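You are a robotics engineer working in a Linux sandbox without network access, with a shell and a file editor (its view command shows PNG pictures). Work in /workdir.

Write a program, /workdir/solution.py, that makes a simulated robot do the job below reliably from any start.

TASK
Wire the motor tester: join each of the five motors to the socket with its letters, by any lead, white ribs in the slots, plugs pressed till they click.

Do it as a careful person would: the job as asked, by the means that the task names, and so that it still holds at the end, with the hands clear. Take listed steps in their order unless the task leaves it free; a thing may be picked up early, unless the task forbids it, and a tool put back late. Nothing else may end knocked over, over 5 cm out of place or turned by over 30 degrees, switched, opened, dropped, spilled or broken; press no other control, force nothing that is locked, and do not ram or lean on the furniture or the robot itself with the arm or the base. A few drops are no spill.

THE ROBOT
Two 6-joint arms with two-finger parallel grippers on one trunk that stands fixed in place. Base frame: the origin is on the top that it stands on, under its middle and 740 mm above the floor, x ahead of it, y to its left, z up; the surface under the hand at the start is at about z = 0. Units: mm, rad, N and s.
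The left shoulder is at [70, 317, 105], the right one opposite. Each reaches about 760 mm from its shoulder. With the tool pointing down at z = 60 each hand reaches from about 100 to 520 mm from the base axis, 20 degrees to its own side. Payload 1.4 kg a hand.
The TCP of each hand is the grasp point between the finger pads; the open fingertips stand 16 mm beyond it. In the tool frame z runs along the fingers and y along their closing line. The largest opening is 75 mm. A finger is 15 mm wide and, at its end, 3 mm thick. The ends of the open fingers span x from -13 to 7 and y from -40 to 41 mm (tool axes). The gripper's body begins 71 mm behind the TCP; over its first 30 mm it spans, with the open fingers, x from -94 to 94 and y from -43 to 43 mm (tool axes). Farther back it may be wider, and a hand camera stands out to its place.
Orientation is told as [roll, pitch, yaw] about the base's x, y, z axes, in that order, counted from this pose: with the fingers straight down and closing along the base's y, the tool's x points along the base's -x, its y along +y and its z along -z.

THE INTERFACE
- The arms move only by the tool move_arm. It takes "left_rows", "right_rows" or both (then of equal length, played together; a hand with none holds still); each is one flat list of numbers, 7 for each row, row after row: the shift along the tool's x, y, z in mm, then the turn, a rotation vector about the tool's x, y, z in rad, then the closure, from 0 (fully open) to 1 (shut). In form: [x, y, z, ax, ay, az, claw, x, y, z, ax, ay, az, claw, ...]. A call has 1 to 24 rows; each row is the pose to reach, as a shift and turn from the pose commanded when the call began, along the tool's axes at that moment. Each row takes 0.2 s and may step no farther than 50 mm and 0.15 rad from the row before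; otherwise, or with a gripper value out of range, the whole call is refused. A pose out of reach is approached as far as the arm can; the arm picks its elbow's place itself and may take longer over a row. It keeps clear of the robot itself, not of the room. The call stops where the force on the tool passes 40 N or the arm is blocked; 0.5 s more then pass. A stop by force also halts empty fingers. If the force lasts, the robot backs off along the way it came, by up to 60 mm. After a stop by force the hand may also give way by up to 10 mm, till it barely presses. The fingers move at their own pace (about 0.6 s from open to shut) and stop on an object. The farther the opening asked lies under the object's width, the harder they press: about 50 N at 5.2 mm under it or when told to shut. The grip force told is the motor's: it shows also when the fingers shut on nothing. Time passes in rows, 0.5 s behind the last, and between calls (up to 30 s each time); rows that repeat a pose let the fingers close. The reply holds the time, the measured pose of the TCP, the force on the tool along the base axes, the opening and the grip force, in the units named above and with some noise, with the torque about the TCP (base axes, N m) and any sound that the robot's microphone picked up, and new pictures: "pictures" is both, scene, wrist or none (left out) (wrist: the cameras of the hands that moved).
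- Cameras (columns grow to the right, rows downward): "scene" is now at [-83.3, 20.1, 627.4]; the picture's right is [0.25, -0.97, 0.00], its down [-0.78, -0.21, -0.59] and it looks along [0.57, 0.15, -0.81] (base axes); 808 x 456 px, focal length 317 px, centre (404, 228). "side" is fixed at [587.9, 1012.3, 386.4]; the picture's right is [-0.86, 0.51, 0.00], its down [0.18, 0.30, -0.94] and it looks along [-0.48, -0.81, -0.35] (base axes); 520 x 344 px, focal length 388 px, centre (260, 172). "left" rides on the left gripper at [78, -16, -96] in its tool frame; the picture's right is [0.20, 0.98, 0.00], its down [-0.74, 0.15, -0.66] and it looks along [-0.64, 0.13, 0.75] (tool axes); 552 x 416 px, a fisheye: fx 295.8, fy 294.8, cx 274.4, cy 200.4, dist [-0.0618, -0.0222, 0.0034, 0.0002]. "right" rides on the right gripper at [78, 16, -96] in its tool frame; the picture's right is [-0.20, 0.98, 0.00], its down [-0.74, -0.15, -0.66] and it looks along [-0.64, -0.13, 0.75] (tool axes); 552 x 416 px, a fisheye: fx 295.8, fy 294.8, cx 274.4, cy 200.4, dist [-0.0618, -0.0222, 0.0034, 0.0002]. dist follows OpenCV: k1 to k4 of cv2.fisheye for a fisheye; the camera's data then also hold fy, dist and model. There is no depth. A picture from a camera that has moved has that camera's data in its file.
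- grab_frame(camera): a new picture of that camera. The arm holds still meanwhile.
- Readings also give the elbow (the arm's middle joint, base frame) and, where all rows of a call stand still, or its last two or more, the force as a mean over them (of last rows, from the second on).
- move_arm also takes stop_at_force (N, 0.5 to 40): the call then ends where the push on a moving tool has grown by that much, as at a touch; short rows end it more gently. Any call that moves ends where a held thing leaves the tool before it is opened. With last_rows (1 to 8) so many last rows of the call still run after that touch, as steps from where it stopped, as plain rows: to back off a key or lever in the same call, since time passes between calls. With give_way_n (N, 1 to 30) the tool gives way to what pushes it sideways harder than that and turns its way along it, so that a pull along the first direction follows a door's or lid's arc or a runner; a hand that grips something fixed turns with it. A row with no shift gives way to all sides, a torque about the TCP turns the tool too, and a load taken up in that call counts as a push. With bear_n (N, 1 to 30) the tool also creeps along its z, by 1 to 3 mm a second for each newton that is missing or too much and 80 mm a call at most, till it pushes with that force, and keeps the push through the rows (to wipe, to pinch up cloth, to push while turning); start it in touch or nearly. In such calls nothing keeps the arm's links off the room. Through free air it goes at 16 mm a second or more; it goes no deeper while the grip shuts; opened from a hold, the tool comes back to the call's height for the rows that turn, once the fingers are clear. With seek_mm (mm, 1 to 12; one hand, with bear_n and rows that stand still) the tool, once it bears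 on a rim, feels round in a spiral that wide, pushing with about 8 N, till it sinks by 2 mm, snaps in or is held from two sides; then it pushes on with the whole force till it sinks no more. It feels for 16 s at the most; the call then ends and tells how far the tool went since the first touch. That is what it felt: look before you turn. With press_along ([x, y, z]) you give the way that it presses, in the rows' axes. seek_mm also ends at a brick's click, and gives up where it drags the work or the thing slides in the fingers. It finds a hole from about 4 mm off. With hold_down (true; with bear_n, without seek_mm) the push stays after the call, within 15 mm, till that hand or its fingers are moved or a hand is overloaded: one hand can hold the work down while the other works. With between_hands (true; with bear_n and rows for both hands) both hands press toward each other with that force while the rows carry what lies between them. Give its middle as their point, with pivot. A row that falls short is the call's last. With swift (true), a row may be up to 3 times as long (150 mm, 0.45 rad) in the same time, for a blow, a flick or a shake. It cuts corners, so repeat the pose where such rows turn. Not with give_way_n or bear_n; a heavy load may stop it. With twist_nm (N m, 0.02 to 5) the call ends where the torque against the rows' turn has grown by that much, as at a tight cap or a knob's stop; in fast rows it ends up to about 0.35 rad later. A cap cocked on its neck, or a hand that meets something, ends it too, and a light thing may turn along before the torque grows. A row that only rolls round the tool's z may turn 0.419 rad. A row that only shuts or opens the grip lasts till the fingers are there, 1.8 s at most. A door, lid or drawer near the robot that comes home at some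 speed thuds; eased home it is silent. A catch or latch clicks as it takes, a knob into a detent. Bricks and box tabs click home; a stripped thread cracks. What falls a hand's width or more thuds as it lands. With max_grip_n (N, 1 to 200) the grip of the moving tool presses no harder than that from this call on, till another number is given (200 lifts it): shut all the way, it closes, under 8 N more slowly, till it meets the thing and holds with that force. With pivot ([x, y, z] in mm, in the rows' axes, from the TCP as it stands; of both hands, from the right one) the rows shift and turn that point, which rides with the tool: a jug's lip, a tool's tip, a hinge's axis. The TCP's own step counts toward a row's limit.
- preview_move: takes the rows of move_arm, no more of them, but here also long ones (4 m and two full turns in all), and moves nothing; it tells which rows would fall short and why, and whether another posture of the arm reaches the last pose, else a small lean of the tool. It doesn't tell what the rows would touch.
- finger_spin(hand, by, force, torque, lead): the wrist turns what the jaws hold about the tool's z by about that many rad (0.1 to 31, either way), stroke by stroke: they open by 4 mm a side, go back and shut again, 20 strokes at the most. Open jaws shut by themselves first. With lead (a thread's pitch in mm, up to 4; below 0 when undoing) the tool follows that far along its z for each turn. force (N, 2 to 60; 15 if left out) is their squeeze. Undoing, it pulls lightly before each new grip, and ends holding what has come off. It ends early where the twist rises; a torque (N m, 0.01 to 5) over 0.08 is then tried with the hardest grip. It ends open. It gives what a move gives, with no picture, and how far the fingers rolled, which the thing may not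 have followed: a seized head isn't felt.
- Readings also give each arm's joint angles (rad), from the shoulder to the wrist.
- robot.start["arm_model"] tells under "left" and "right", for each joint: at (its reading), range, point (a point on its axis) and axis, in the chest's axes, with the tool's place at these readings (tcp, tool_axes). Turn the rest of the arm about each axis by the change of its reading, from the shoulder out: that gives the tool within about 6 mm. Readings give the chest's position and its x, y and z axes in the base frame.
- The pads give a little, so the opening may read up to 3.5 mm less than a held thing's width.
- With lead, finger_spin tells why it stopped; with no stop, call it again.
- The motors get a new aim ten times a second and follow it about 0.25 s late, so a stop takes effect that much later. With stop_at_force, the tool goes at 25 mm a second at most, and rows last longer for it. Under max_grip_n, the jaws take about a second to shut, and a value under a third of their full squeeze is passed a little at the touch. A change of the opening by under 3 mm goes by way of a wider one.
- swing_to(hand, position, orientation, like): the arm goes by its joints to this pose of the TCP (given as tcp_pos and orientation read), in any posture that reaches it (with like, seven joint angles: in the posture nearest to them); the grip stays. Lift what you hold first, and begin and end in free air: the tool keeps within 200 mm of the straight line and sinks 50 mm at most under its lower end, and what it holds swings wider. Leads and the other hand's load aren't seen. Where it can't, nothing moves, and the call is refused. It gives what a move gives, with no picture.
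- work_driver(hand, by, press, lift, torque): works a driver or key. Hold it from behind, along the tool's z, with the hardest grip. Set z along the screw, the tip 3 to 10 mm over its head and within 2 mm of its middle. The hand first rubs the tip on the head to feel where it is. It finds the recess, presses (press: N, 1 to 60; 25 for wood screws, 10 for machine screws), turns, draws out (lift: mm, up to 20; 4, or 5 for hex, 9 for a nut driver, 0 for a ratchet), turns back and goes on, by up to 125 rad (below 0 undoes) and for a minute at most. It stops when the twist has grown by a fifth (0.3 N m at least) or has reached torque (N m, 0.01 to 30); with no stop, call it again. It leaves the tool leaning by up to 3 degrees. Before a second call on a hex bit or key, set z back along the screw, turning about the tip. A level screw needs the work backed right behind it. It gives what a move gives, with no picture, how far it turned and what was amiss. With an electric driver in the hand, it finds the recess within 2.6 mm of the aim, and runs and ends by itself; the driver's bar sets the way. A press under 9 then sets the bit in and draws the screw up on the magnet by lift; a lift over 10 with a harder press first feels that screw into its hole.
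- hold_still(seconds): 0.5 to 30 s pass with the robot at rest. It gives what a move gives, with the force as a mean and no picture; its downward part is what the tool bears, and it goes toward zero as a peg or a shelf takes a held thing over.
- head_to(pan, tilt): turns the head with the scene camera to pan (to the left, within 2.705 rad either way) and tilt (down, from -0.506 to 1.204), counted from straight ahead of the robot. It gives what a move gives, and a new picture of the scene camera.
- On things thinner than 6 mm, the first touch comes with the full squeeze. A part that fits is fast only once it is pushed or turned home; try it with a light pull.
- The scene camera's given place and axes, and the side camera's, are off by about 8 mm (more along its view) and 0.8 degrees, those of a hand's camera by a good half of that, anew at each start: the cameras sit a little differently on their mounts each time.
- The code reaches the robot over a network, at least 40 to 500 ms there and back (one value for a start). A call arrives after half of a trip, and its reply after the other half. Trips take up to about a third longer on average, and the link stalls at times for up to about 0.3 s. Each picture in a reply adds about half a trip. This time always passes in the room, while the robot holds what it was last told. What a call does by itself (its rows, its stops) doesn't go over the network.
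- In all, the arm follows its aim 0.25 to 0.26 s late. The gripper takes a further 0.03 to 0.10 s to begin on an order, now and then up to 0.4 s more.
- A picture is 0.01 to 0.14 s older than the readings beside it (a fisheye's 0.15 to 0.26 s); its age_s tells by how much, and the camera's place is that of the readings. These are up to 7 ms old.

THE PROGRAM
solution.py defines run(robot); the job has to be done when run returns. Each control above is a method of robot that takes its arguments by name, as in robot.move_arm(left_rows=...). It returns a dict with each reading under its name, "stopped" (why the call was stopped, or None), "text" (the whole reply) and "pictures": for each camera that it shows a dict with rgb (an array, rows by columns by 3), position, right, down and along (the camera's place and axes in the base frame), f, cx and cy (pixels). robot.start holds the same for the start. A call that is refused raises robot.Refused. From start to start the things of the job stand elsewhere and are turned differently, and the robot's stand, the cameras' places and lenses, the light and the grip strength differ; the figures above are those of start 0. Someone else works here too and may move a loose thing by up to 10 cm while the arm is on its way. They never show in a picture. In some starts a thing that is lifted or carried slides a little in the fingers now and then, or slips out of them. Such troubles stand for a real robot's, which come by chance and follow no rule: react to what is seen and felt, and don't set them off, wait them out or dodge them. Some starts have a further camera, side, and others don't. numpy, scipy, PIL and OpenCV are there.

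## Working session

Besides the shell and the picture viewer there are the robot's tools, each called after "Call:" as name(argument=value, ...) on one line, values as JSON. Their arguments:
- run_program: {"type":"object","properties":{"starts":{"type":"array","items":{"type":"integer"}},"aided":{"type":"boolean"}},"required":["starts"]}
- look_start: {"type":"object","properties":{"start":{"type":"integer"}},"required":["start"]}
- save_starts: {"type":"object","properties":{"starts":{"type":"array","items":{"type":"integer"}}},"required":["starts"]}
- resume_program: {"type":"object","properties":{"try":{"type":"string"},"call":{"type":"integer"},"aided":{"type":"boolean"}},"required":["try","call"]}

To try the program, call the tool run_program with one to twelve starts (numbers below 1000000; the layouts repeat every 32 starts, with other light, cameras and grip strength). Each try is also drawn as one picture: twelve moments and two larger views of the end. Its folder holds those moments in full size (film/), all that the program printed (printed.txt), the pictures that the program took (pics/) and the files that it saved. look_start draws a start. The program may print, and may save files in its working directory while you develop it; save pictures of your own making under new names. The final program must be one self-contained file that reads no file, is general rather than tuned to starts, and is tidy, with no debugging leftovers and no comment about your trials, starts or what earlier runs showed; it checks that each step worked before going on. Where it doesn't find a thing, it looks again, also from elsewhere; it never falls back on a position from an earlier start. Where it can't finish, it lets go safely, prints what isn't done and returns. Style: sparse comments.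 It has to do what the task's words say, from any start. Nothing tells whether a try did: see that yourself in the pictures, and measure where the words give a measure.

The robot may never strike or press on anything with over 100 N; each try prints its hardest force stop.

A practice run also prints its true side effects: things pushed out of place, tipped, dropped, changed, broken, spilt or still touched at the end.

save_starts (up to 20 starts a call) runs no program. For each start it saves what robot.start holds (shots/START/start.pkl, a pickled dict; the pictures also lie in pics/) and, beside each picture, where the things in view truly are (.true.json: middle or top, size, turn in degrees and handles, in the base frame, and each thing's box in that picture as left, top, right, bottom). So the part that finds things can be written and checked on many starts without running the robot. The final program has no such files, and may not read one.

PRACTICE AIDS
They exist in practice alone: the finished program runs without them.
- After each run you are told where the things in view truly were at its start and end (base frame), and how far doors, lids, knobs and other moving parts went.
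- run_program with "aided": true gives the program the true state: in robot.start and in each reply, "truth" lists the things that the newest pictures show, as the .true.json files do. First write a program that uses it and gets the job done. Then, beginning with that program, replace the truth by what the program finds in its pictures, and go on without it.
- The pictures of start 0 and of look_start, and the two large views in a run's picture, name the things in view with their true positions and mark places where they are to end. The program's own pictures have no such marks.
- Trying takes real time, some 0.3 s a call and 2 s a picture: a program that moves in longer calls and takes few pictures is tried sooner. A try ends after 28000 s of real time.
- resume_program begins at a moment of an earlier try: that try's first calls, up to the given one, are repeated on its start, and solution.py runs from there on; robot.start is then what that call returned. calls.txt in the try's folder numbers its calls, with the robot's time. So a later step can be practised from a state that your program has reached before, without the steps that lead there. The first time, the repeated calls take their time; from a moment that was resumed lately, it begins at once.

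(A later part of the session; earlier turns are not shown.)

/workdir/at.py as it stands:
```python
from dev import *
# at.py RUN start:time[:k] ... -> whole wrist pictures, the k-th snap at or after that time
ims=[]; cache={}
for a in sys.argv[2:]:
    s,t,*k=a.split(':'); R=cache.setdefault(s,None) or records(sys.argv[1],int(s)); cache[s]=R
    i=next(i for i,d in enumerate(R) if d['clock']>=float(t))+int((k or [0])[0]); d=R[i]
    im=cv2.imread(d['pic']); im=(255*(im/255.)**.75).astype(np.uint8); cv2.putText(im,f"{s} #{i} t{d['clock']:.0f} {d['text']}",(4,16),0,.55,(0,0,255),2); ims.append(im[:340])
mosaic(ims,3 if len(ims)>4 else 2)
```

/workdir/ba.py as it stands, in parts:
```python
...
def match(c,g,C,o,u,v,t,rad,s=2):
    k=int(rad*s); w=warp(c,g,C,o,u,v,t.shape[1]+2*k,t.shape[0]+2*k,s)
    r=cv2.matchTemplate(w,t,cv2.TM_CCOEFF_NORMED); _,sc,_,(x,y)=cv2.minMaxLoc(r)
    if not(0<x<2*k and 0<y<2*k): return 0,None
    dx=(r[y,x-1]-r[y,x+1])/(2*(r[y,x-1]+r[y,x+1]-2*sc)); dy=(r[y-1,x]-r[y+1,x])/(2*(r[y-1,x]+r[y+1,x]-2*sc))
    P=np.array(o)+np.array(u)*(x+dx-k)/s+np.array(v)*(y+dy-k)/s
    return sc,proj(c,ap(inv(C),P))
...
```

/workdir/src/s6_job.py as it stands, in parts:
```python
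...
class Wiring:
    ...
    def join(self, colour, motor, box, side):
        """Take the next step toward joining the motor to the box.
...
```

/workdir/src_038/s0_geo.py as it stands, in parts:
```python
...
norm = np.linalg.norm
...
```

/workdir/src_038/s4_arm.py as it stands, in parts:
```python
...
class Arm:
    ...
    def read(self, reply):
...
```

```bash
cd /workdir && ./X 039 58 469 520 | grep -v "^plug\|^near\|^skew"; ./X 039 58 870 930 | grep -v "^plug\|^near\|^skew"; grep "cal \|fingers" runs/039_start58/log.txt | head; grep " fix " runs/039_start58/log.txt | awk '{print $2}' | tr '\n' ' '
```

```text
== ('blue', ('motor', 3), ('box', 1), 1) [('motor', 4)] t 469.2 call 158
grasp 0.07 70 0 True
down [-0.3 -0.8 -0.2] [14.5 -0 11.6] 70 axis [-0 0.1 -1] [0.2, -2.8, 3.7] <[-104 -280 8] y-108 t82>
held [13.4 0.6 11.3] 70 0 0.88 <[-105 -281 41] y-107 t84> T[15 -2 13] # 56
pivot 0 [63 -188.1 35.5] [0 1 0] goal 2 [0, 0] expect [-4.1 0.6 20] 2
first 5 [-4 1.2 -4.9] <[57 -173 29] y177 t28> T[21 -4 -16]
wall 0 [-2.5 1.8 -2.2] [0.9 0.1 0.1] <[58 -173 26] y178 t26>
tamp [-3.3 -1 1.8] T[-9 -2 24]
held [-6.7 -0.3 23.8] 25 0 0.93 <[39 -254 42] y174 t35> T[-7 0 25] # 57
pivot 0 [63 -172.6 57.6] [0 1 0] goal 2 [0, 0] expect [-8 -0.3 20] 18
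first 7 [-1.8 3.1 1.7] <[59 -175 35] y175 t36> T[-13 -2 25]
wall 0 [-1.2 2.1 1] [0 -0.1 -0.2] <[60 -175 34] y176 t37>
tamp [-0.4 -2.1 0.8] T[-9 -2 22]
held [-5.6 -0.5 19.5] 26 0 0.93 <[38 -254 47] y177 t43> T[-6 0 24] # 58
!! the plug is held the wrong way
lay [-18.8 -318.2 34.5] [-0.7 -0.6 0.4]
laid [0.2 -0.9 1.6] <[-19 -320 13] y-50 t58> T[-8 -0 22]
== ('orange', ('motor', 2), ('box', 4), -1) [('motor', 4)] t 870.9 call 294
grasp 1.35 80 3 True
down [0.4 0.1 1.7] [15.3 -0 12] 80 axis [-0.2 -0.1 -1] [0.2, 1.2, 3.3] <[-30 -253 8] y-30 t90>
held [12.8 0.5 13.9] 80 3 0.85 <[-31 -246 43] y-144 t92> T[14 0 13] # 109
pivot 0 [63 -187.2 34.7] [0 1 0] goal 2 [0, 0] expect [-5.8 0.5 20] 6
first 5 [-2.7 0.2 -7.8] <[59 -174 29] y-92 t27> T[-3 -1 28]
wall 0 [-1.5 1.9 2] [0.8 0.3 -0] <[60 -173 31] y-91 t28>
tamp [-2.1 1.1 5.9] T[-10 -1 26]
tamp [-1.6 1 -0.3] T[-9 -1 20]
held [-10 0.4 20.6] 30 3 0.84 <[37 -255 52] y-86 t35> T[-7 0 19] # 110
pivot 0 [63 -170.5 58.6] [0 1 0] goal 2 [0, 0] expect [-10.4 0.4 20] 28
first 7 [-0.4 2.9 -1.2] <[61 -176 39] y-91 t42> T[-12 -2 18]
wall 0 [-0.3 2.3 -1] [0.6 0.4 -0.5] <[61 -176 39] y-90 t43>
tamp [-0.2 1.1 -2.4] T[-11 -1 14]
held [-10.9 0.9 19] 38 3 0.83 <[38 -256 54] y-84 t44> T[-8 0 15] # 111
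!! the plug is held the wrong way
lay [-81.8 -282.5 36.2] [-0.7 -0.6 0.4]
laid [0.6 -0.1 1.3] <[-79 -281 21] y37 t60> T[-9 -0 14]
fingers 1.0 [ 79.7 -16.9 -97.7] [179. 140.  93.]
  cal 0 17 [ 3.3  5.7  0.9  0.5  0.2 -0.6]
  cal 1 16 [-1.5 -1.3 -0.3 -0.1 -0.2 -0.1]
  cal 4 15 [ 0.3 -0.5 -0.6 -0.  -0.1 -0.1]
  cal 2 6 [ 0.2 -0.5 -0.6 -0.2 -0.1 -0. ]
  cal 3 None None
  !! the fingers closed to 1.9 mm
3 7 12 None None 12 10 11 11 6 4 12 8 13 5 2 None None 11 11 12 None 11 12 10 11 12 7 None None 5 None 6 10 11 12 None 11 11 8 10 12 5 2 8 None 3 None None 10 16 16 18 18 17 3 10 6 10 None None None None 15 17 15 17 17 18 4 15 10 8 8 10 None None 8 9 11 9 9 11 2 9 10 12 10 10 10 12 8 3 None None 13 2 2 16 14 14 15 4 13 15 13 6 3 14 None 8 6 12 14 15 15 14 14 15 3 None 2 11 9 9 2 13 None 4 4 14 15 15 15 15 15 15 16 15 16 16 16 18 2 10 3 9 8 3 6 4 4 4 4 7 14 17 16 16 16 19 3 12 None 2 None 9 None 
```

```bash
cd /workdir && cat > t89.py <<'E'
import re,glob,numpy as np,sys
def vec(s): return np.array([float(x) for x in s.split()])
rows=[]
for d in sorted(sum([glob.glob(f'runs/{r}_start*') for r in sys.argv[1:]],[])):
    L=open(d+'/log.txt').read().split('\n'); held=None; t=0; B=0
    for i,l in enumerate(L):
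        if l.startswith('=='): t=float(re.search(r' t ([\d.]+)',l)[1]); B='[(' in l; n=0
        if l.startswith('  held'): held=l
        if l.startswith('  pivot'):
            n+=1
            if n>1: continue
            h=re.match(r'  held \[(.*?)\] (-?\d+) (\d) [\d.]+ w ([\d.]+) ([\d.]+)',held); p=vec(re.search(r'\[(.*?)\]',l)[1]); side=np.sign(p[1]); rest=[]
            for m in L[i+1:]:
                rest.append(m)
                if m.startswith('  held') or m.startswith('  !!'): break
            f=[m for m in rest if m.startswith('  first')]; w=[m for m in rest if m.startswith('  wall')]
            if not w or not rest[-1].startswith('  held'): rows.append((d[5:].replace('_start',':'),t,B,side,int(h[3]),vec(h[1]),int(h[2]),float(h[5]),None)); continue
            e=vec(re.search(r'\[(.*?)\]',f[0])[1]); T=[(vec(a),int(b)) for a,b in re.findall(r'<\[(.*?)\] y-?\d+ t(\d+)>',w[0])]
            T=min(T,key=lambda q:np.linalg.norm(q[0]-[60,side*170,35])); h2=re.match(r'  held \[(.*?)\] (-?\d+)',rest[-1])
            rows.append((d[5:].replace('_start',':'),t,B,side,int(h[3]),vec(h[1]),int(h[2]),float(h[5]),e*[1,side,1],T,vec(h2[1]),int(h2[2])))
lost=[r for r in rows if r[8] is None]; ok=[r for r in rows if r[8] is not None]
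print('lost',len(lost),'of',len(rows),[(r[0],int(r[1]),'B'*r[2],r[4],r[5][[0,2]].round().tolist(),r[6]) for r in lost])
for name,f in (('r0',lambda r:r[4]==0),('odd',lambda r:r[4]%2)):
  for lo,hi in ((30,72),(72,82),(82,92),(92,120)):
    R=[r for r in ok if f(r) and lo<=r[6]<hi]
    if R: print(name,lo,hi,'n',len(R),'lost',sum(f(r) and lo<=r[6]<hi for r in lost),'x0',np.median([r[5][0] for r in R]).round(),'zlag',np.percentile([r[8][2] for r in R],[10,50,90]).round(1),'tilt',np.percentile([r[9][1] for r in R],[10,50,90]).round(),'x',np.percentile([r[10][0] for r in R],[10,50,90]).round(),'s',np.percentile([r[11] for r in R],[10,50,90]).round())
for r in ok:
    if r[11]>15: print(r[0],int(r[1]),'B'*r[2],int(r[3]),'r',r[4],r[5][[0,2]],r[6],'F',r[7],'e',r[8],r[9],r[10][[0,2]],r[11])
E
python3 t89.py 037 039
```

```text
lost 19 of 237 [('037:0', 579, 'B', 3, [14.0, 15.0], 70), ('037:0', 618, 'B', 3, [10.0, 10.0], 90), ('037:0', 758, 'B', 3, [17.0, 16.0], 70), ('037:1', 313, '', 0, [16.0, 12.0], 85), ('037:1', 344, '', 0, [16.0, 11.0], 90), ('037:13', 1103, '', 0, [6.0, 13.0], 50), ('037:15', 494, 'B', 3, [14.0, 14.0], 70), ('037:22', 521, 'B', 1, [14.0, 9.0], 100), ('037:22', 762, 'B', 3, [18.0, 8.0], 100), ('037:4', 17, '', 0, [15.0, 16.0], 80), ('037:9', 768, 'B', 1, [12.0, 15.0], 75), ('039:39', 478, 'B', 1, [12.0, 12.0], 65), ('039:48', 501, 'B', 1, [18.0, 12.0], 85), ('039:52', 132, 'B', 1, [14.0, 12.0], 80), ('039:58', 253, 'B', 0, [15.0, 12.0], 95), ('039:60', 229, '', 0, [13.0, 17.0], 75), ('039:63', 193, '', 0, [20.0, 9.0], 100), ('039:63', 429, '', 0, [11.0, 18.0], 65), ('039:63', 937, '', 0, [16.0, 14.0], 95)]
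r0 30 72 n 24 lost 2 x0 13.0 zlag [-5.9 -4.4 -2.7] tilt [ 9. 14. 19.] x [-6. -4. -2.] s [ 2.  7. 10.]
r0 72 82 n 19 lost 2 x0 15.0 zlag [-7.3 -4.5 -2.4] tilt [ 7. 11. 16.] x [-7. -4. -1.] s [ 1.  4. 13.]
r0 82 92 n 38 lost 2 x0 16.0 zlag [-7.1 -4.1 -0.9] tilt [ 6. 10. 15.] x [-5. -3. -0.] s [ 2.  6. 14.]
r0 92 120 n 26 lost 3 x0 17.0 zlag [-6.4 -3.6 -0.4] tilt [ 8. 11. 20.] x [-7. -3. -2.] s [-2.  2. 15.]
odd 30 72 n 35 lost 4 x0 14.0 zlag [-7.  -5.2 -2.3] tilt [20. 25. 33.] x [-10.  -8.  -6.] s [ 1.  9. 26.]
odd 72 82 n 29 lost 2 x0 14.0 zlag [-7.2 -5.3 -3.4] tilt [20. 22. 28.] x [-11.  -8.  -6.] s [-2.  5. 24.]
odd 82 92 n 21 lost 2 x0 15.0 zlag [-6.1 -4.4 -3. ] tilt [15. 22. 31.] x [-12. -10.  -6.] s [-4.  3. 16.]
odd 92 120 n 5 lost 2 x0 16.0 zlag [-5.3 -1.4  0.9] tilt [25. 34. 78.] x [-12.  -7.   0.] s [10. 19. 20.]
037:0 101 B 1 r 1 [16.  16.4] 70 F 3.8 e [-5.2  0.1 -7. ] (array([ 58., 173.,  26.]), 24) [-11.   21.8] 22
037:0 191  -1 r 0 [17.3 13.1] 85 F 3.9 e [-2.6 -1.  -7.1] (array([  60., -170.,   33.]), 14) [-2.4 21.2] 25
037:0 807 B 1 r 1 [15.2 13.4] 60 F 8.2 e [-2.6  0.9 -4.8] (array([ 61., 174.,  30.]), 34) [-2.2 20.8] 31
037:1 449 B -1 r 2 [15.  11.7] 70 F 4.5 e [-5.3 -1.9 -6.9] (array([  58., -171.,   30.]), 26) [-6.2 23.5] 27
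037:11 98 B 1 r 1 [16.1  9.1] 95 F 4.2 e [-2.  -0.2 -6.7] (array([ 62., 174.,  32.]), 32) [-10.8  19.7] 19
037:13 91 B 1 r 1 [17.2  9.9] 85 F 4.6 e [-5.2 -0.7 -6.1] (array([ 59., 174.,  34.]), 33) [-10.4  20. ] 16
037:13 182  -1 r 0 [15. 15.] 80 F 8.4 e [-2.9 -1.7 -4.1] (array([  61., -170.,   30.]), 14) [-8.5 24. ] 18
037:13 433 B 1 r 2 [16.3 14.9] 70 F 3.9 e [-3.6 -0.7 -6.3] (array([ 59., 170.,  28.]), 24) [-6.5 22.7] 33
037:13 531 B 1 r 2 [12.6  9.9] 80 F 7.2 e [-3.6 -0.3 -6.8] (array([ 61., 171.,  31.]), 25) [-10.4  24. ] 17
037:15 413 B 1 r 2 [17.1  8.6] 100 F 6.8 e [-2.5 -1.  -2.5] (array([ 61., 170.,  34.]), 22) [-6.3 22.3] 36
037:15 752 B 1 r 2 [17.5  7. ] 95 F 6.8 e [-5.2  1.2 -2.8] (array([ 59., 171.,  33.]), 27) [-6.3 22.8] 32
037:15 847 B 1 r 3 [14.7 14. ] 75 F 7.7 e [-1.9 -1.1 -1.6] (array([ 62., 175.,  31.]), 36) [-9.6 19.6] 22
037:22 105 B 1 r 1 [14.1 17.2] 65 F 3.5 e [-4.3 -2.1 -5.2] (array([ 60., 174.,  26.]), 30) [-11.1  21.1] 28
037:30 260 B -1 r 3 [11.8 13.1] 80 F 6.4 e [-2.  -0.6 -6.9] (array([  62., -174.,   28.]), 33) [-13.6  22.4] 19
037:30 682 B 1 r 2 [15.4 15.6] 80 F 5.4 e [-4.   1.6 -4.7] (array([ 60., 171.,  29.]), 27) [-6.4 22.7] 34
037:30 783 B 1 r 2 [16.3  9.7] 100 F 6.9 e [-1.9  1.2 -2.5] (array([ 62., 172.,  33.]), 33) [-4.6 20.7] 20
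037:30 1069 B 1 r 3 [14.8 17.2] 70 F 6.1 e [-2.9  0.4 -0.7] (array([ 61., 174.,  29.]), 32) [-8.8 20.7] 33
037:30 1193 B 1 r 3 [13.5 12.1] 65 F 6.1 e [-1.   3.2 -1.4] (array([ 64., 174.,  26.]), 34) [-4.3 20. ] 18
037:4 506 B 1 r 1 [10.3  6.1] 100 F 7.8 e [-2.8  9.3 -1.4] (array([ 61., 177.,  37.]), 98) [-12.   19.9] 21
037:7 455 B -1 r 3 [15.9  3.9] 100 F 6.4 e [-1.9 -1.9  1.5] (array([  63., -176.,   32.]), 47) [ 4.1 21.1] 19
037:8 934 B 1 r 2 [15.6 12.8] 90 F 4.2 e [-2.2 -1.6 -1.3] (array([ 62., 171.,  31.]), 25) [-3.2 19.9] 18
037:8 995 B 1 r 2 [15.2  9.6] 65 F 6.3 e [-3.2  0.9 -2.5] (array([ 61., 171.,  35.]), 28) [-5.4 22.6] 22
037:9 328  -1 r 0 [16.7 10.6] 95 F 7.2 e [-3.  -1.6 -3.5] (array([  60., -172.,   31.]), 19) [-7.6 23.7] 24
037:9 990 B -1 r 2 [16.9 11.5] 70 F 7.1 e [-3.7 -1.  -6.3] (array([  60., -169.,   32.]), 19) [-1.6 19.9] 18
039:32 405  1 r 0 [12.8 19.8] 65 F 7.8 e [-0.9 -1.2 -2.6] (array([ 63., 171.,  31.]), 15) [-5.8 21.2] 16
039:32 662 B 1 r 1 [15.2 12.1] 85 F 17.6 e [ 0.4 18.3 -3.3] (array([ 64., 177.,  36.]), 79) [ 5.3 20. ] 30
039:32 929 B -1 r 3 [14.5 14.1] 75 F 6.3 e [-1.3 -0.8 -5.5] (array([  61., -173.,   30.]), 24) [-10.4  19.5] 27
039:46 223  -1 r 0 [16.3 10.5] 95 F 4.2 e [-5.4 -0.8 -8.4] (array([  59., -171.,   31.]), 16) [-6.3 21.1] 17
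039:48 1028 B 1 r 0 [14.8 11.4] 90 F 4.4 e [-5.  -0.3 -7.1] (array([ 60., 173.,  31.]), 25) [-7.9 24.2] 17
039:52 321 B -1 r 3 [13.2 13.5] 75 F 7.6 e [-2.7 -0.8 -7. ] (array([  60., -173.,   30.]), 28) [-11.2  23.2] 23
039:52 767  -1 r 0 [16.9 10.9] 95 F 9.2 e [-1.4 -2.2 -1.2] (array([  61., -172.,   31.]), 19) [-5. 21.] 17
039:58 469 B -1 r 0 [13.4 11.3] 70 F 7.4 e [-4.  -1.2 -4.9] (array([  58., -173.,   26.]), 26) [-6.7 23.8] 25
039:58 870 B -1 r 3 [12.8 13.9] 80 F 4.3 e [-2.7 -0.2 -7.8] (array([  60., -173.,   31.]), 28) [-10.   20.6] 30
039:58 944 B -1 r 3 [10.3 12.8] 65 F 18.5 e [-3.3 12.  -9.2] (array([  60., -177.,   38.]), 52) [ 5.4 18.3] 36
039:58 1073 B -1 r 2 [16.7  9.5] 100 F 7.5 e [-4.  -0.8 -7.5] (array([  59., -171.,   32.]), 29) [ 0.6 19.5] 34
039:58 1279 B -1 r 2 [14.8 11.9] 80 F 7.0 e [-3.5 -2.5 -0.9] (array([  60., -172.,   34.]), 30) [-2.1 21. ] 23
039:60 1453 B -1 r 3 [15.8 12.3] 80 F 4.2 e [-2.4 -0.3 -8. ] (array([  61., -173.,   31.]), 26) [-9.  23.3] 28
039:63 719 B 1 r 1 [12.5 12. ] 85 F 6.6 e [-2.5 -1.  -3.2] (array([ 63., 172.,  26.]), 20) [-13.   19.2] 26
```

```bash
cd /workdir && python3 at.py 039 60:512 60:560 60:640 60:690 60:760 60:830 60:890:1 60:985:1 60:1260:1; W=900 ./L 039 60 | grep "^g" | sed -n 1,5p | sed 's/H-\?[0-9]*,-\?[0-9]*s/s/g' | cut -c1-700
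```

```text
g[] t418 c173 P8 G2.33 s-60r0 s-60<128 206 6 y-95 t90> s-57 V2 v s1 thr[-85 258] s1 m m l3.2 OK
g[m0] t512 c204 P3 G1.67 s-60r0 s-65<-111 273 11 y-98 t67> !! the fingers closed to 2.0 mm
g[m0] t554 c219 P3 G1.5 s-35r1 s-35<13 190 16 y-87> s-37r1 m0.45#98 V2 v s-1r1 m m m l2.8 OK rise-0/0.58
g[m0 b0] t631 c247 P0 POP s-3 m l.5 NO[-2 1 -0] s-1 s0 mS mS mS mS l1.1 NO[-2 -2 -1] s-2 m l.9 NO[-2 -1 -1] s-1 s-1 mS mS l1.2 NO[-3 -2 -1] s-2 m m m l1.2 NO[-1 -3 -1] s-1 s-1 mS mS mS l1.3 NO[2 0 -1] s-1 s1 mS mS l2.8 NO[-2 -1 -6] s0 m l2.9 NO[-2 -2 -6] s0 m m m l3.9 NO[-2 -1 -6] s0 m m m l3.0 NO[-3 -2 -6] !! does not click lay [1.3 274.1 37.9] [-.4 .8 .4] laid [-0 .1 -.2] T[-3 1 18]
g[b0] t821 c337 P1 G1.49 s70r0 s75<-8 188 15 y-90 t108>k20 !! something is in the way of the hand
```

View /workdir/v/a.png

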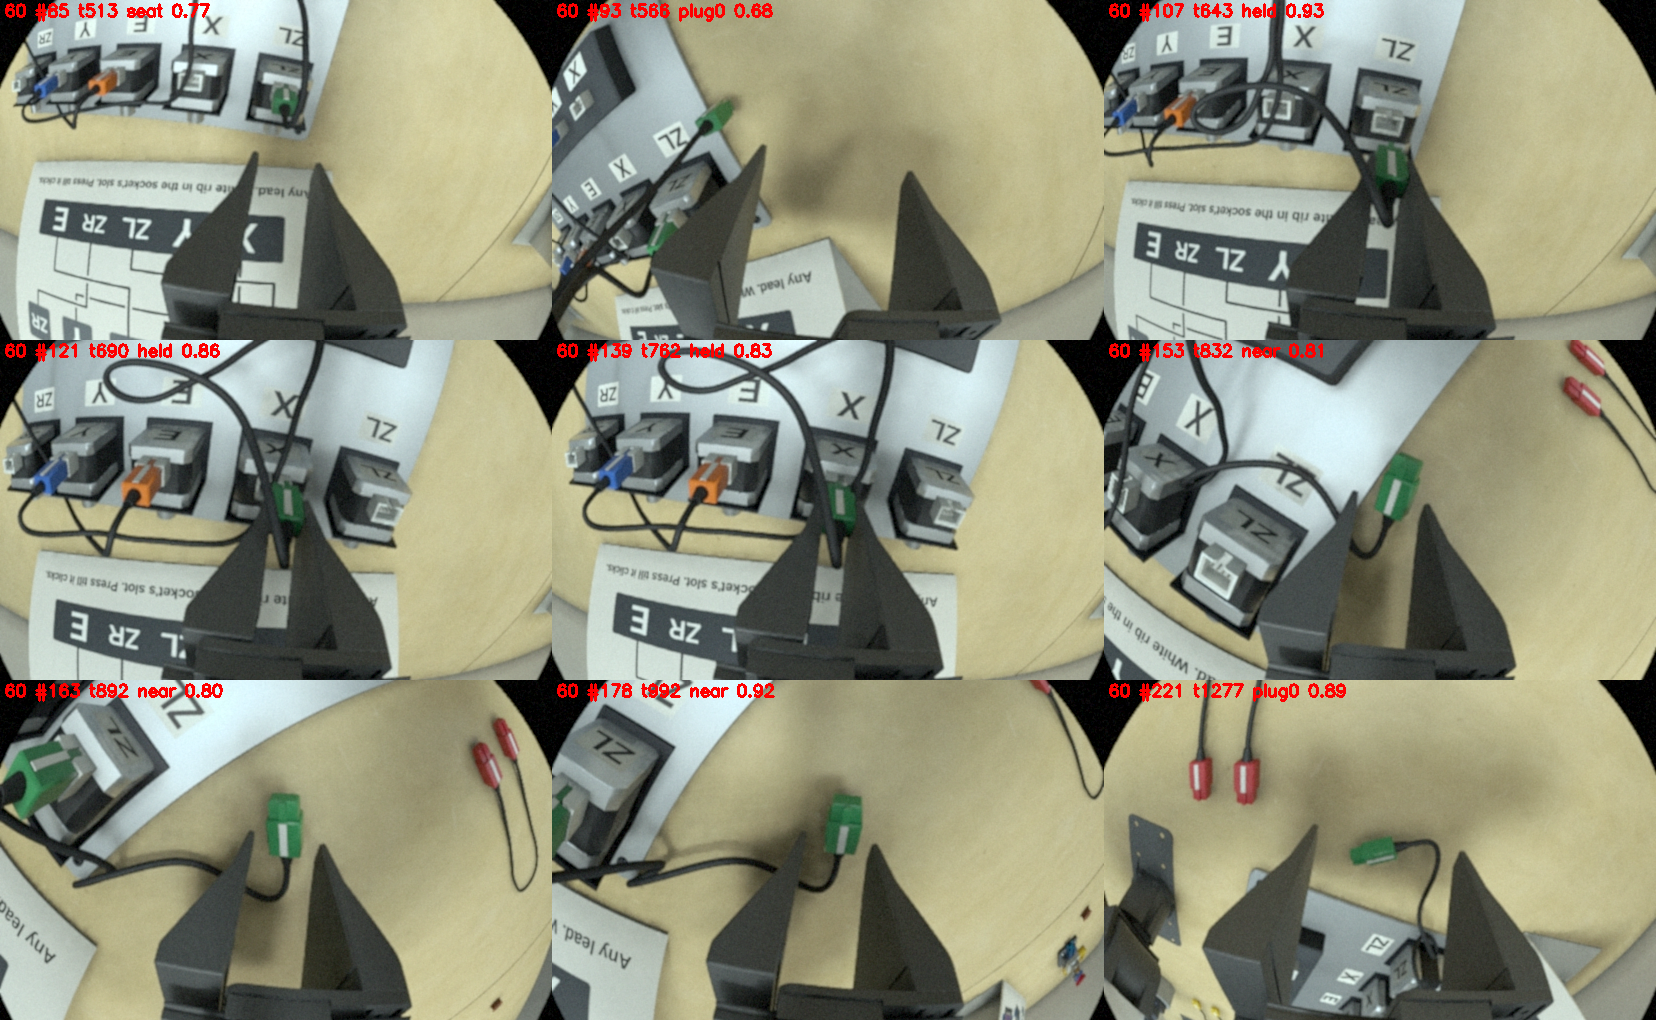

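```bash
cd /workdir && cat > t90.py <<'E'
import re,glob,sys
for d in sorted(glob.glob(f'runs/{sys.argv[1]}_start*')):
    for b in open(d+'/log.txt').read().split('\n== ')[1:]:
        if sys.argv[2] not in b: continue
        t=re.search(r' t ([\d.]+)',b)[1]; L=b.split('\n'); P=[l for l in L if l.startswith('  plug')]; N=[l for l in L if l.startswith('  near')]; G=[l for l in L if l.startswith('  grasp')]
        def f(l):
            v=re.findall(r'\[(.*?)\]',l); p=[float(x) for x in v[0].split()]; T=re.findall(r'<\[(.*?)\] y(-?\d+) t(\d+)>',l)
            T=min(T,key=lambda q:sum((float(a)-c)**2 for a,c in zip(q[0].split(),p))) if T else ''
            return ' '.join('['+re.sub(r' +',' ',x.strip())+']' for x in v[:3])+' '+re.search(r'\] (\d\.\d+)',l)[1]+' <'+re.sub(' +',' ',' '.join(T))+'>'
        print(d[-2:],t,b[2],G[0].strip()[6:] if G else ''); print('     ',f(P[-1])) if P else 0; print('     ',len(N),f(N[-1])) if N else 0
E
python3 t90.py 039 "has moved"
```

```text
46 658.3 g 0.7 85 3 True
      [-89.6 198.8 9.3] [-0.7 0.7 -0.2] [-0.7 -0.7 0.] 0.94 <-90. 199. 9. -48 80>
      2 [-88.3 198.4 8.3] [-0.7 0.7 -0.] [-0.7 -0.7 -0.1] 0.93 <-90. 199. 9. -48 80>
48 1213.5 g 1.14 -35 1 True
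      [-76.8 188.1 17.7] [0.4 -0.1 -0.9] [-0.6 0.7 -0.3] 0.73 <-76. 187. 17. -134 23>
      2 [-83.4 193.1 13.2] [0.8 -0.4 -0.5] [-0.2 0.5 -0.8] 0.91 <-83. 192. 12. -124 66>
58 293.4 b 2.43 75 3 True
      [88.7 196.5 11.7] [0.9 -0.4 0.1] [0.3 0.8 0.5] 0.89 < 88. 196. 13. 44 103>
      1 [86. 194. 10.3] [0.9 -0.4 0.1] [0.2 0.6 0.7] 0.88 < 86. 193. 13. 53 102>
58 378.6 b 1.31 -55 1 True
      [-48.3 271.9 12.5] [0.9 0.2 -0.4] [0.3 0.6 0.7] 0.92 <-48. 272. 12. 114 65>
      1 [-46.8 273.7 9.4] [1. 0.2 -0.1] [-0.1 0.5 0.9] 0.76 <-46. 273. 8. 99 90>
58 393.1 b 1.55 45 3 True
      [-43.5 273.4 14.5] [0.7 0. -0.7] [0.5 0.5 0.6] 0.88 <-43. 273. 14. 114 50>
      1 [-47.2 269.9 10.3] [0.9 0.2 -0.3] [0.2 0.4 0.9] 0.86 <-47. 271. 10. 110 75>
58 536.6 b 2.96 85 3 True
      [-16. -313. 8.8] [-0.9 0.4 -0.1] [-0.3 -0.6 0.8] 0.97 < -16. -313. 10. -109 90>
      2 [-24.3 -314.2 9.4] [-0.9 0.5 -0.2] [-0.4 -0.3 0.9] 0.92 < -23. -313. 9. -128 90>
58 1366.8 o 1.0 80 1 True
      [-104.1 -196.4 10.] [-0.6 0.8 -0.] [0.7 0.5 -0.5] 0.87 <-104. -196. 10. 37 89>
      2 [-103.3 -197.4 9.3] [-0.5 0.8 0.] [0.6 0.4 -0.7] 0.93 <-104. -196. 11. 29 92>
60 961.0 g 0.76 75 0 True
      [18.9 245.9 7.9] [-0.7 -0.7 -0.1] [0.1 -0.2 1.] 0.95 < 19. 246. 8. -49 90>
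      2 [21.8 246. 14.3] [-0.6 -0.7 0.4] [0.6 -0. 0.8] 0.92 < 22. 246. 14. -50 109>
60 1039.8 g 2.09 85 1 True
      [-89.3 -186.5 11.8] [-0.7 0.7 0.1] [0.6 0.6 -0.6] 0.89 < -89. -186. 13. 36 95>
      2 [-90.9 -187.4 11.2] [-0.6 0.8 0.2] [0.5 0.6 -0.6] 0.91 < -89. -186. 13. 36 95>
60 1084.2 g 3.11 80 1 True
      [-88.2 -186.2 11.4] [-0.7 0.7 0.1] [0.5 0.6 -0.6] 0.9 < -89. -186. 13. 36 95>
      2 [-90.4 -188.1 10.8] [-0.6 0.8 0.2] [0.5 0.6 -0.6] 0.9 < -89. -186. 13. 36 95>
60 1154.5 g 3.1 75 1 True
      [-21.8 -277.6 8.4] [-0.9 0.4 -0.1] [0.3 0.6 -0.7] 0.9 < -22. -279. 10. 71 90>
      2 [-24.1 -279. 9.2] [-0.9 0.4 -0.] [0.2 0.5 -0.8] 0.91 < -22. -277. 10. 73 86>
63 969.0 r 9.59 90 2 False
      [28.3 192.5 7.2] [-1. 0.2 0.] [-0.1 -0.1 -1.] 0.81 < 28. 192. 6. 77 90>
      1 [29.4 190.9 5.8] [-1. 0.3 -0.] [0. -0. -1.] 0.87 < 28. 192. 6. 77 90>
63 1086.6 r 10.48 95 2 False
      [108.1 125.5 20.4] [0.4 0.9 0.3] [-0.9 0.4 -0.3] 0.76 <107. 126. 19. 81 108>
      1 [29.1 192.8 6.2] [-1. 0.2 0.] [-0. -0. -1.] 0.87 < 28. 192. 6. 77 90>
```

```bash
cd /workdir && python3 at.py 039 48:757:4 48:792:5 48:1085 58:99:3 58:124:4 58:160 58:293:1 63:969:2 63:1086:1; ./X 039 48 792 820 | grep "down\|near"; ./X 039 48 1028 1110 | grep -v "^plug\|^near\|^skew" | cut -c1-130; ./X 039 58 99 123 | grep "down\|near"
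```

```text
near [138.6 229.6 6.7] [1 -0.3 -0.1] [-0.1 0 -1] 0.86 gap -0.1 <[141 228 6] y-109 t90> <[149 250 9] y-80 t99> # 146
near [138.6 228.4 6.7] [1 -0.3 -0.1] [-0.1 0 -1] 0.84 gap -0.2 <[141 228 6] y-109 t90> <[149 250 9] y-80 t99> # 147
down [1.7 1.6 6.3] [-12.1 -0 19.9] -55 axis [0.5 -0.1 -0.9] [0.5, 1.5, 5.7] <[142 228 7] y-110 t86> <[150 251 6] y-80 t90>
== ('green', ('motor', 0), ('box', 2), 1) [('motor', 0)] t 1028.5 call 393
grasp 1.14 90 0 True
down [0.8 1.3 0.7] [16.3 -0 10.5] 90 axis [-0 -0 -1] [1.2, 0.8, 0.5] <[-64 312 7] y-175 t85>
held [14.8 4 11.4] 90 0 0.96 <[-66 315 43] y-162 t85> T[17 2 11] # 186
pivot 0 [63 189.4 33.2] [0 -1 0] goal 2 [0, 0] expect [-4.3 4 20] 2
first 5 [-5 -0.3 -7.1] <[59 172 32] y0 t20> T[-1 -2 25]
wall 0 [-2.9 -1.8 -1.6] [-1.2 -1 -0] <[54 142 71] y-90 t12> <[60 173 31] y0 t25>
tamp [-0.7 0.2 1.2] T[-9 -1 23]
held [-7.9 0.6 24.2] 17 0 0.92 <[54 141 71] y-91 t8> <[45 260 49] y0 t33> T[-7 -1 24] # 187
held [-10.1 1.1 27] 18 0 0.96 <[54 140 71] y-91 t5> <[-58 1 75] y-90 t4> T[-8 -0 23] # 188
held [-9.9 1 27.1] 19 0 0.96 <[54 140 71] y-91 t5> <[-56 9 58] y-90 t5> T[-8 0 22] # 189
felt -1.2 lag [0 1 4.6] nose [-1 1.4 -0.6] mid [-0.2 9.4 15.4] <[54 140 71] y-91 t5> <[-56 9 58] y-90 t5>
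held [-9.7 0.7 26.7] 19 0 0.95 <[54 140 71] y-91 t5> <[-55 1 61] y-90 t5> T[-7 0 22] # 190
miss [0.3 1.1 2.6] None
light 3.8 [-0.5, 0.1, 5.7]
HEARD snap call 413
short 35.562231019578505 None [-69.2 0.3 66.9]
!! out of reach
lay [-138.9 218.8 39.9] [-0.7 0.6 0.4]
HEARD pop call 415
laid [-0.7 0.5 -1.7] <[54 140 71] y-91 t5> <[-140 220 14] y-129 t42> T[-8 0 23]
== ('green', ('motor', 0), ('box', 2), 1) [('motor', 0)] t 1088.7 call 418
rise ('box', 1) [-0.1 -0.2 0.7] 0.66 <[-55 50 48] y-90 t2> <[56 -70 70] y-89 t3> # 191
rise ('box', 0) [-0 -0.4 1.5] 0.7 <[-55 100 48] y-90 t0> <[55 70 69] y-90 t1> # 192
rise ('motor', 1) [-0.2 -0.6 1.6] 0.74 <[-55 100 48] y-90 t0> <[55 70 69] y-90 t1> # 193
rise ('motor', 0) [-0 -0.3 -1.2] 0.73 <[54 140 71] y-91 t5> <[-73 188 17] y-133 t12> # 194
rise ('box', 1) [0 -0.4 -1] 0.68 <[-55 50 48] y-90 t2> <[56 -70 70] y-89 t3> # 195
rise ('motor', 2) [-0.3 -0.8 0.3] 0.7 <[-55 -100 48] y-90 t0> <[55 0 69] y-90 t0> # 196
rise ('box', 0) [0.6 -0.7 -0.2] 0.73 <[-55 100 48] y-90 t0> <[55 70 69] y-90 t1> # 197
rise ('motor', 1) [0.1 -1 0.4] 0.72 <[-55 100 48] y-90 t0> <[55 70 69] y-90 t1> # 198
rise ('motor', 0) [0.1 -0.2 -1.5] 0.73 <[54 140 71] y-91 t5> <[-73 188 17] y-133 t12> # 199
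rise ('box', 1) [-0 0.1 -1.2] 0.7 <[-55 50 48] y-90 t2> <[56 -70 70] y-89 t3> # 200
rise ('motor', 3) [0 -0 1.7] 0.76 <[-55 50 48] y-90 t2> <[56 -70 70] y-89 t3> # 201
rise ('box', 4) [0.2 0 0.7] 0.66 <[-55 -100 48] y-90 t0> <[55 0 69] y-90 t0> # 202
rise ('motor', 2) [0 -0.3 -1] 0.72 <[-55 -100 48] y-90 t0> <[55 0 69] y-90 t0> # 203
rise ('box', 0) [0.2 -0.1 0.2] 0.68 <[-55 100 48] y-90 t0> <[55 70 69] y-90 t1> # 204
rise ('motor', 1) [0.2 -0.4 0.4] 0.76 <[-55 100 48] y-90 t0> <[55 70 69] y-90 t1> # 205
rise ('motor', 3) [0 -0.2 1.7] 0.81 <[-55 50 48] y-90 t2> <[56 -70 70] y-89 t3> # 206
rise ('box', 4) [0 -0 1.3] 0.71 <[-55 -100 48] y-90 t0> <[55 0 69] y-90 t0> # 207
rise ('motor', 2) [0.1 -0.3 0.6] 0.72 <[-55 -100 48] y-90 t0> <[55 0 69] y-90 t0> # 208
rise ('motor', 3) [0.1 -0.2 1.7] 0.77 <[-55 50 48] y-90 t2> <[56 -70 70] y-89 t3> # 209
rise ('box', 4) [0.1 -0 0.3] 0.73 <[-55 -100 48] y-90 t0> <[55 0 69] y-90 t0> # 210
review 1 [] {'b1': -1.0, 'm3': 1.7, 'b4': 0.7, 'm2': 0.3, 'b0': 0.2, 'm1': 0.4, 'm0': -1.3}
rise ('motor', 3) [-0.2 1.3 2.9] 0.88 <[-55 50 48] y-90 t2> <[56 -70 70] y-89 t3> # 211
rise ('motor', 3) [-0.2 0.9 2] 0.84 <[-55 50 48] y-90 t1> <[55 -70 69] y-89 t2> # 212
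rise ('box', 4) [0.1 -0.1 0.1] 0.81 <[-55 -100 48] y-90 t0> <[55 0 69] y-90 t0> # 213
rise ('box', 4) [-0.1 0.2 0.4] 0.76 <[-55 -100 48] y-90 t1> <[55 0 69] y-90 t0> # 214
rise ('motor', 1) [-0.1 0.7 -0.2] 0.86 <[-55 100 48] y-90 t0> <[55 70 69] y-90 t1> # 215
rise ('motor', 1) [0.1 -0.5 -0.8] 0.82 <[-55 100 48] y-90 t0> <[55 70 69] y-90 t0> # 216
rise ('motor', 2) [0.1 -0.3 0.2] 0.83 <[-55 -100 48] y-90 t0> <[55 0 69] y-90 t0> # 217
rise ('motor', 2) [0.1 -0.2 -0.6] 0.79 <[-55 -100 48] y-90 t0> <[55 0 69] y-90 t0> # 218
rise ('box', 0) [-0.1 0.3 -0.3] 0.85 <[-55 100 48] y-90 t0> <[55 70 69] y-90 t0> # 219
rise ('box', 0) [-0.2 0.5 -1.2] 0.79 <[-55 100 48] y-90 t1> <[55 70 69] y-90 t0> # 220
rise ('box', 1) [0 -0.2 -1.3] 0.85 <[-55 50 48] y-90 t1> <[55 -70 69] y-89 t2> # 221
rise ('box', 1) [-0.1 0.2 -1.8] 0.84 <[-55 50 48] y-90 t1> <[55 -70 69] y-89 t2> # 222
rise ('motor', 0) [-0.6 1.4 -0.8] 0.82 <[54 140 71] y-91 t4> <[-73 188 17] y-133 t12> # 223
rise ('motor', 0) [-0.2 0.8 -3.4] 0.76 <[54 140 70] y-91 t4> <[-73 188 17] y-134 t13> # 224
near [-36.1 286.4 13.1] [-0.8 0.6 -0.1] [0.5 0.8 0.1] 0.88 gap 3.8 <[-38 286 15] y170 t82> # 12
near [-36 286.8 12.8] [-0.8 0.6 -0.1] [0.5 0.8 0.1] 0.89 gap 3.9 <[-38 286 15] y170 t82> # 13
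down [-0.7 -0.8 9.7] [15.9 0 9.5] 85 axis [0 0.1 -1] [-1.2, -3.2, 9.5] <[-37 286 15] y-168 t85>
```

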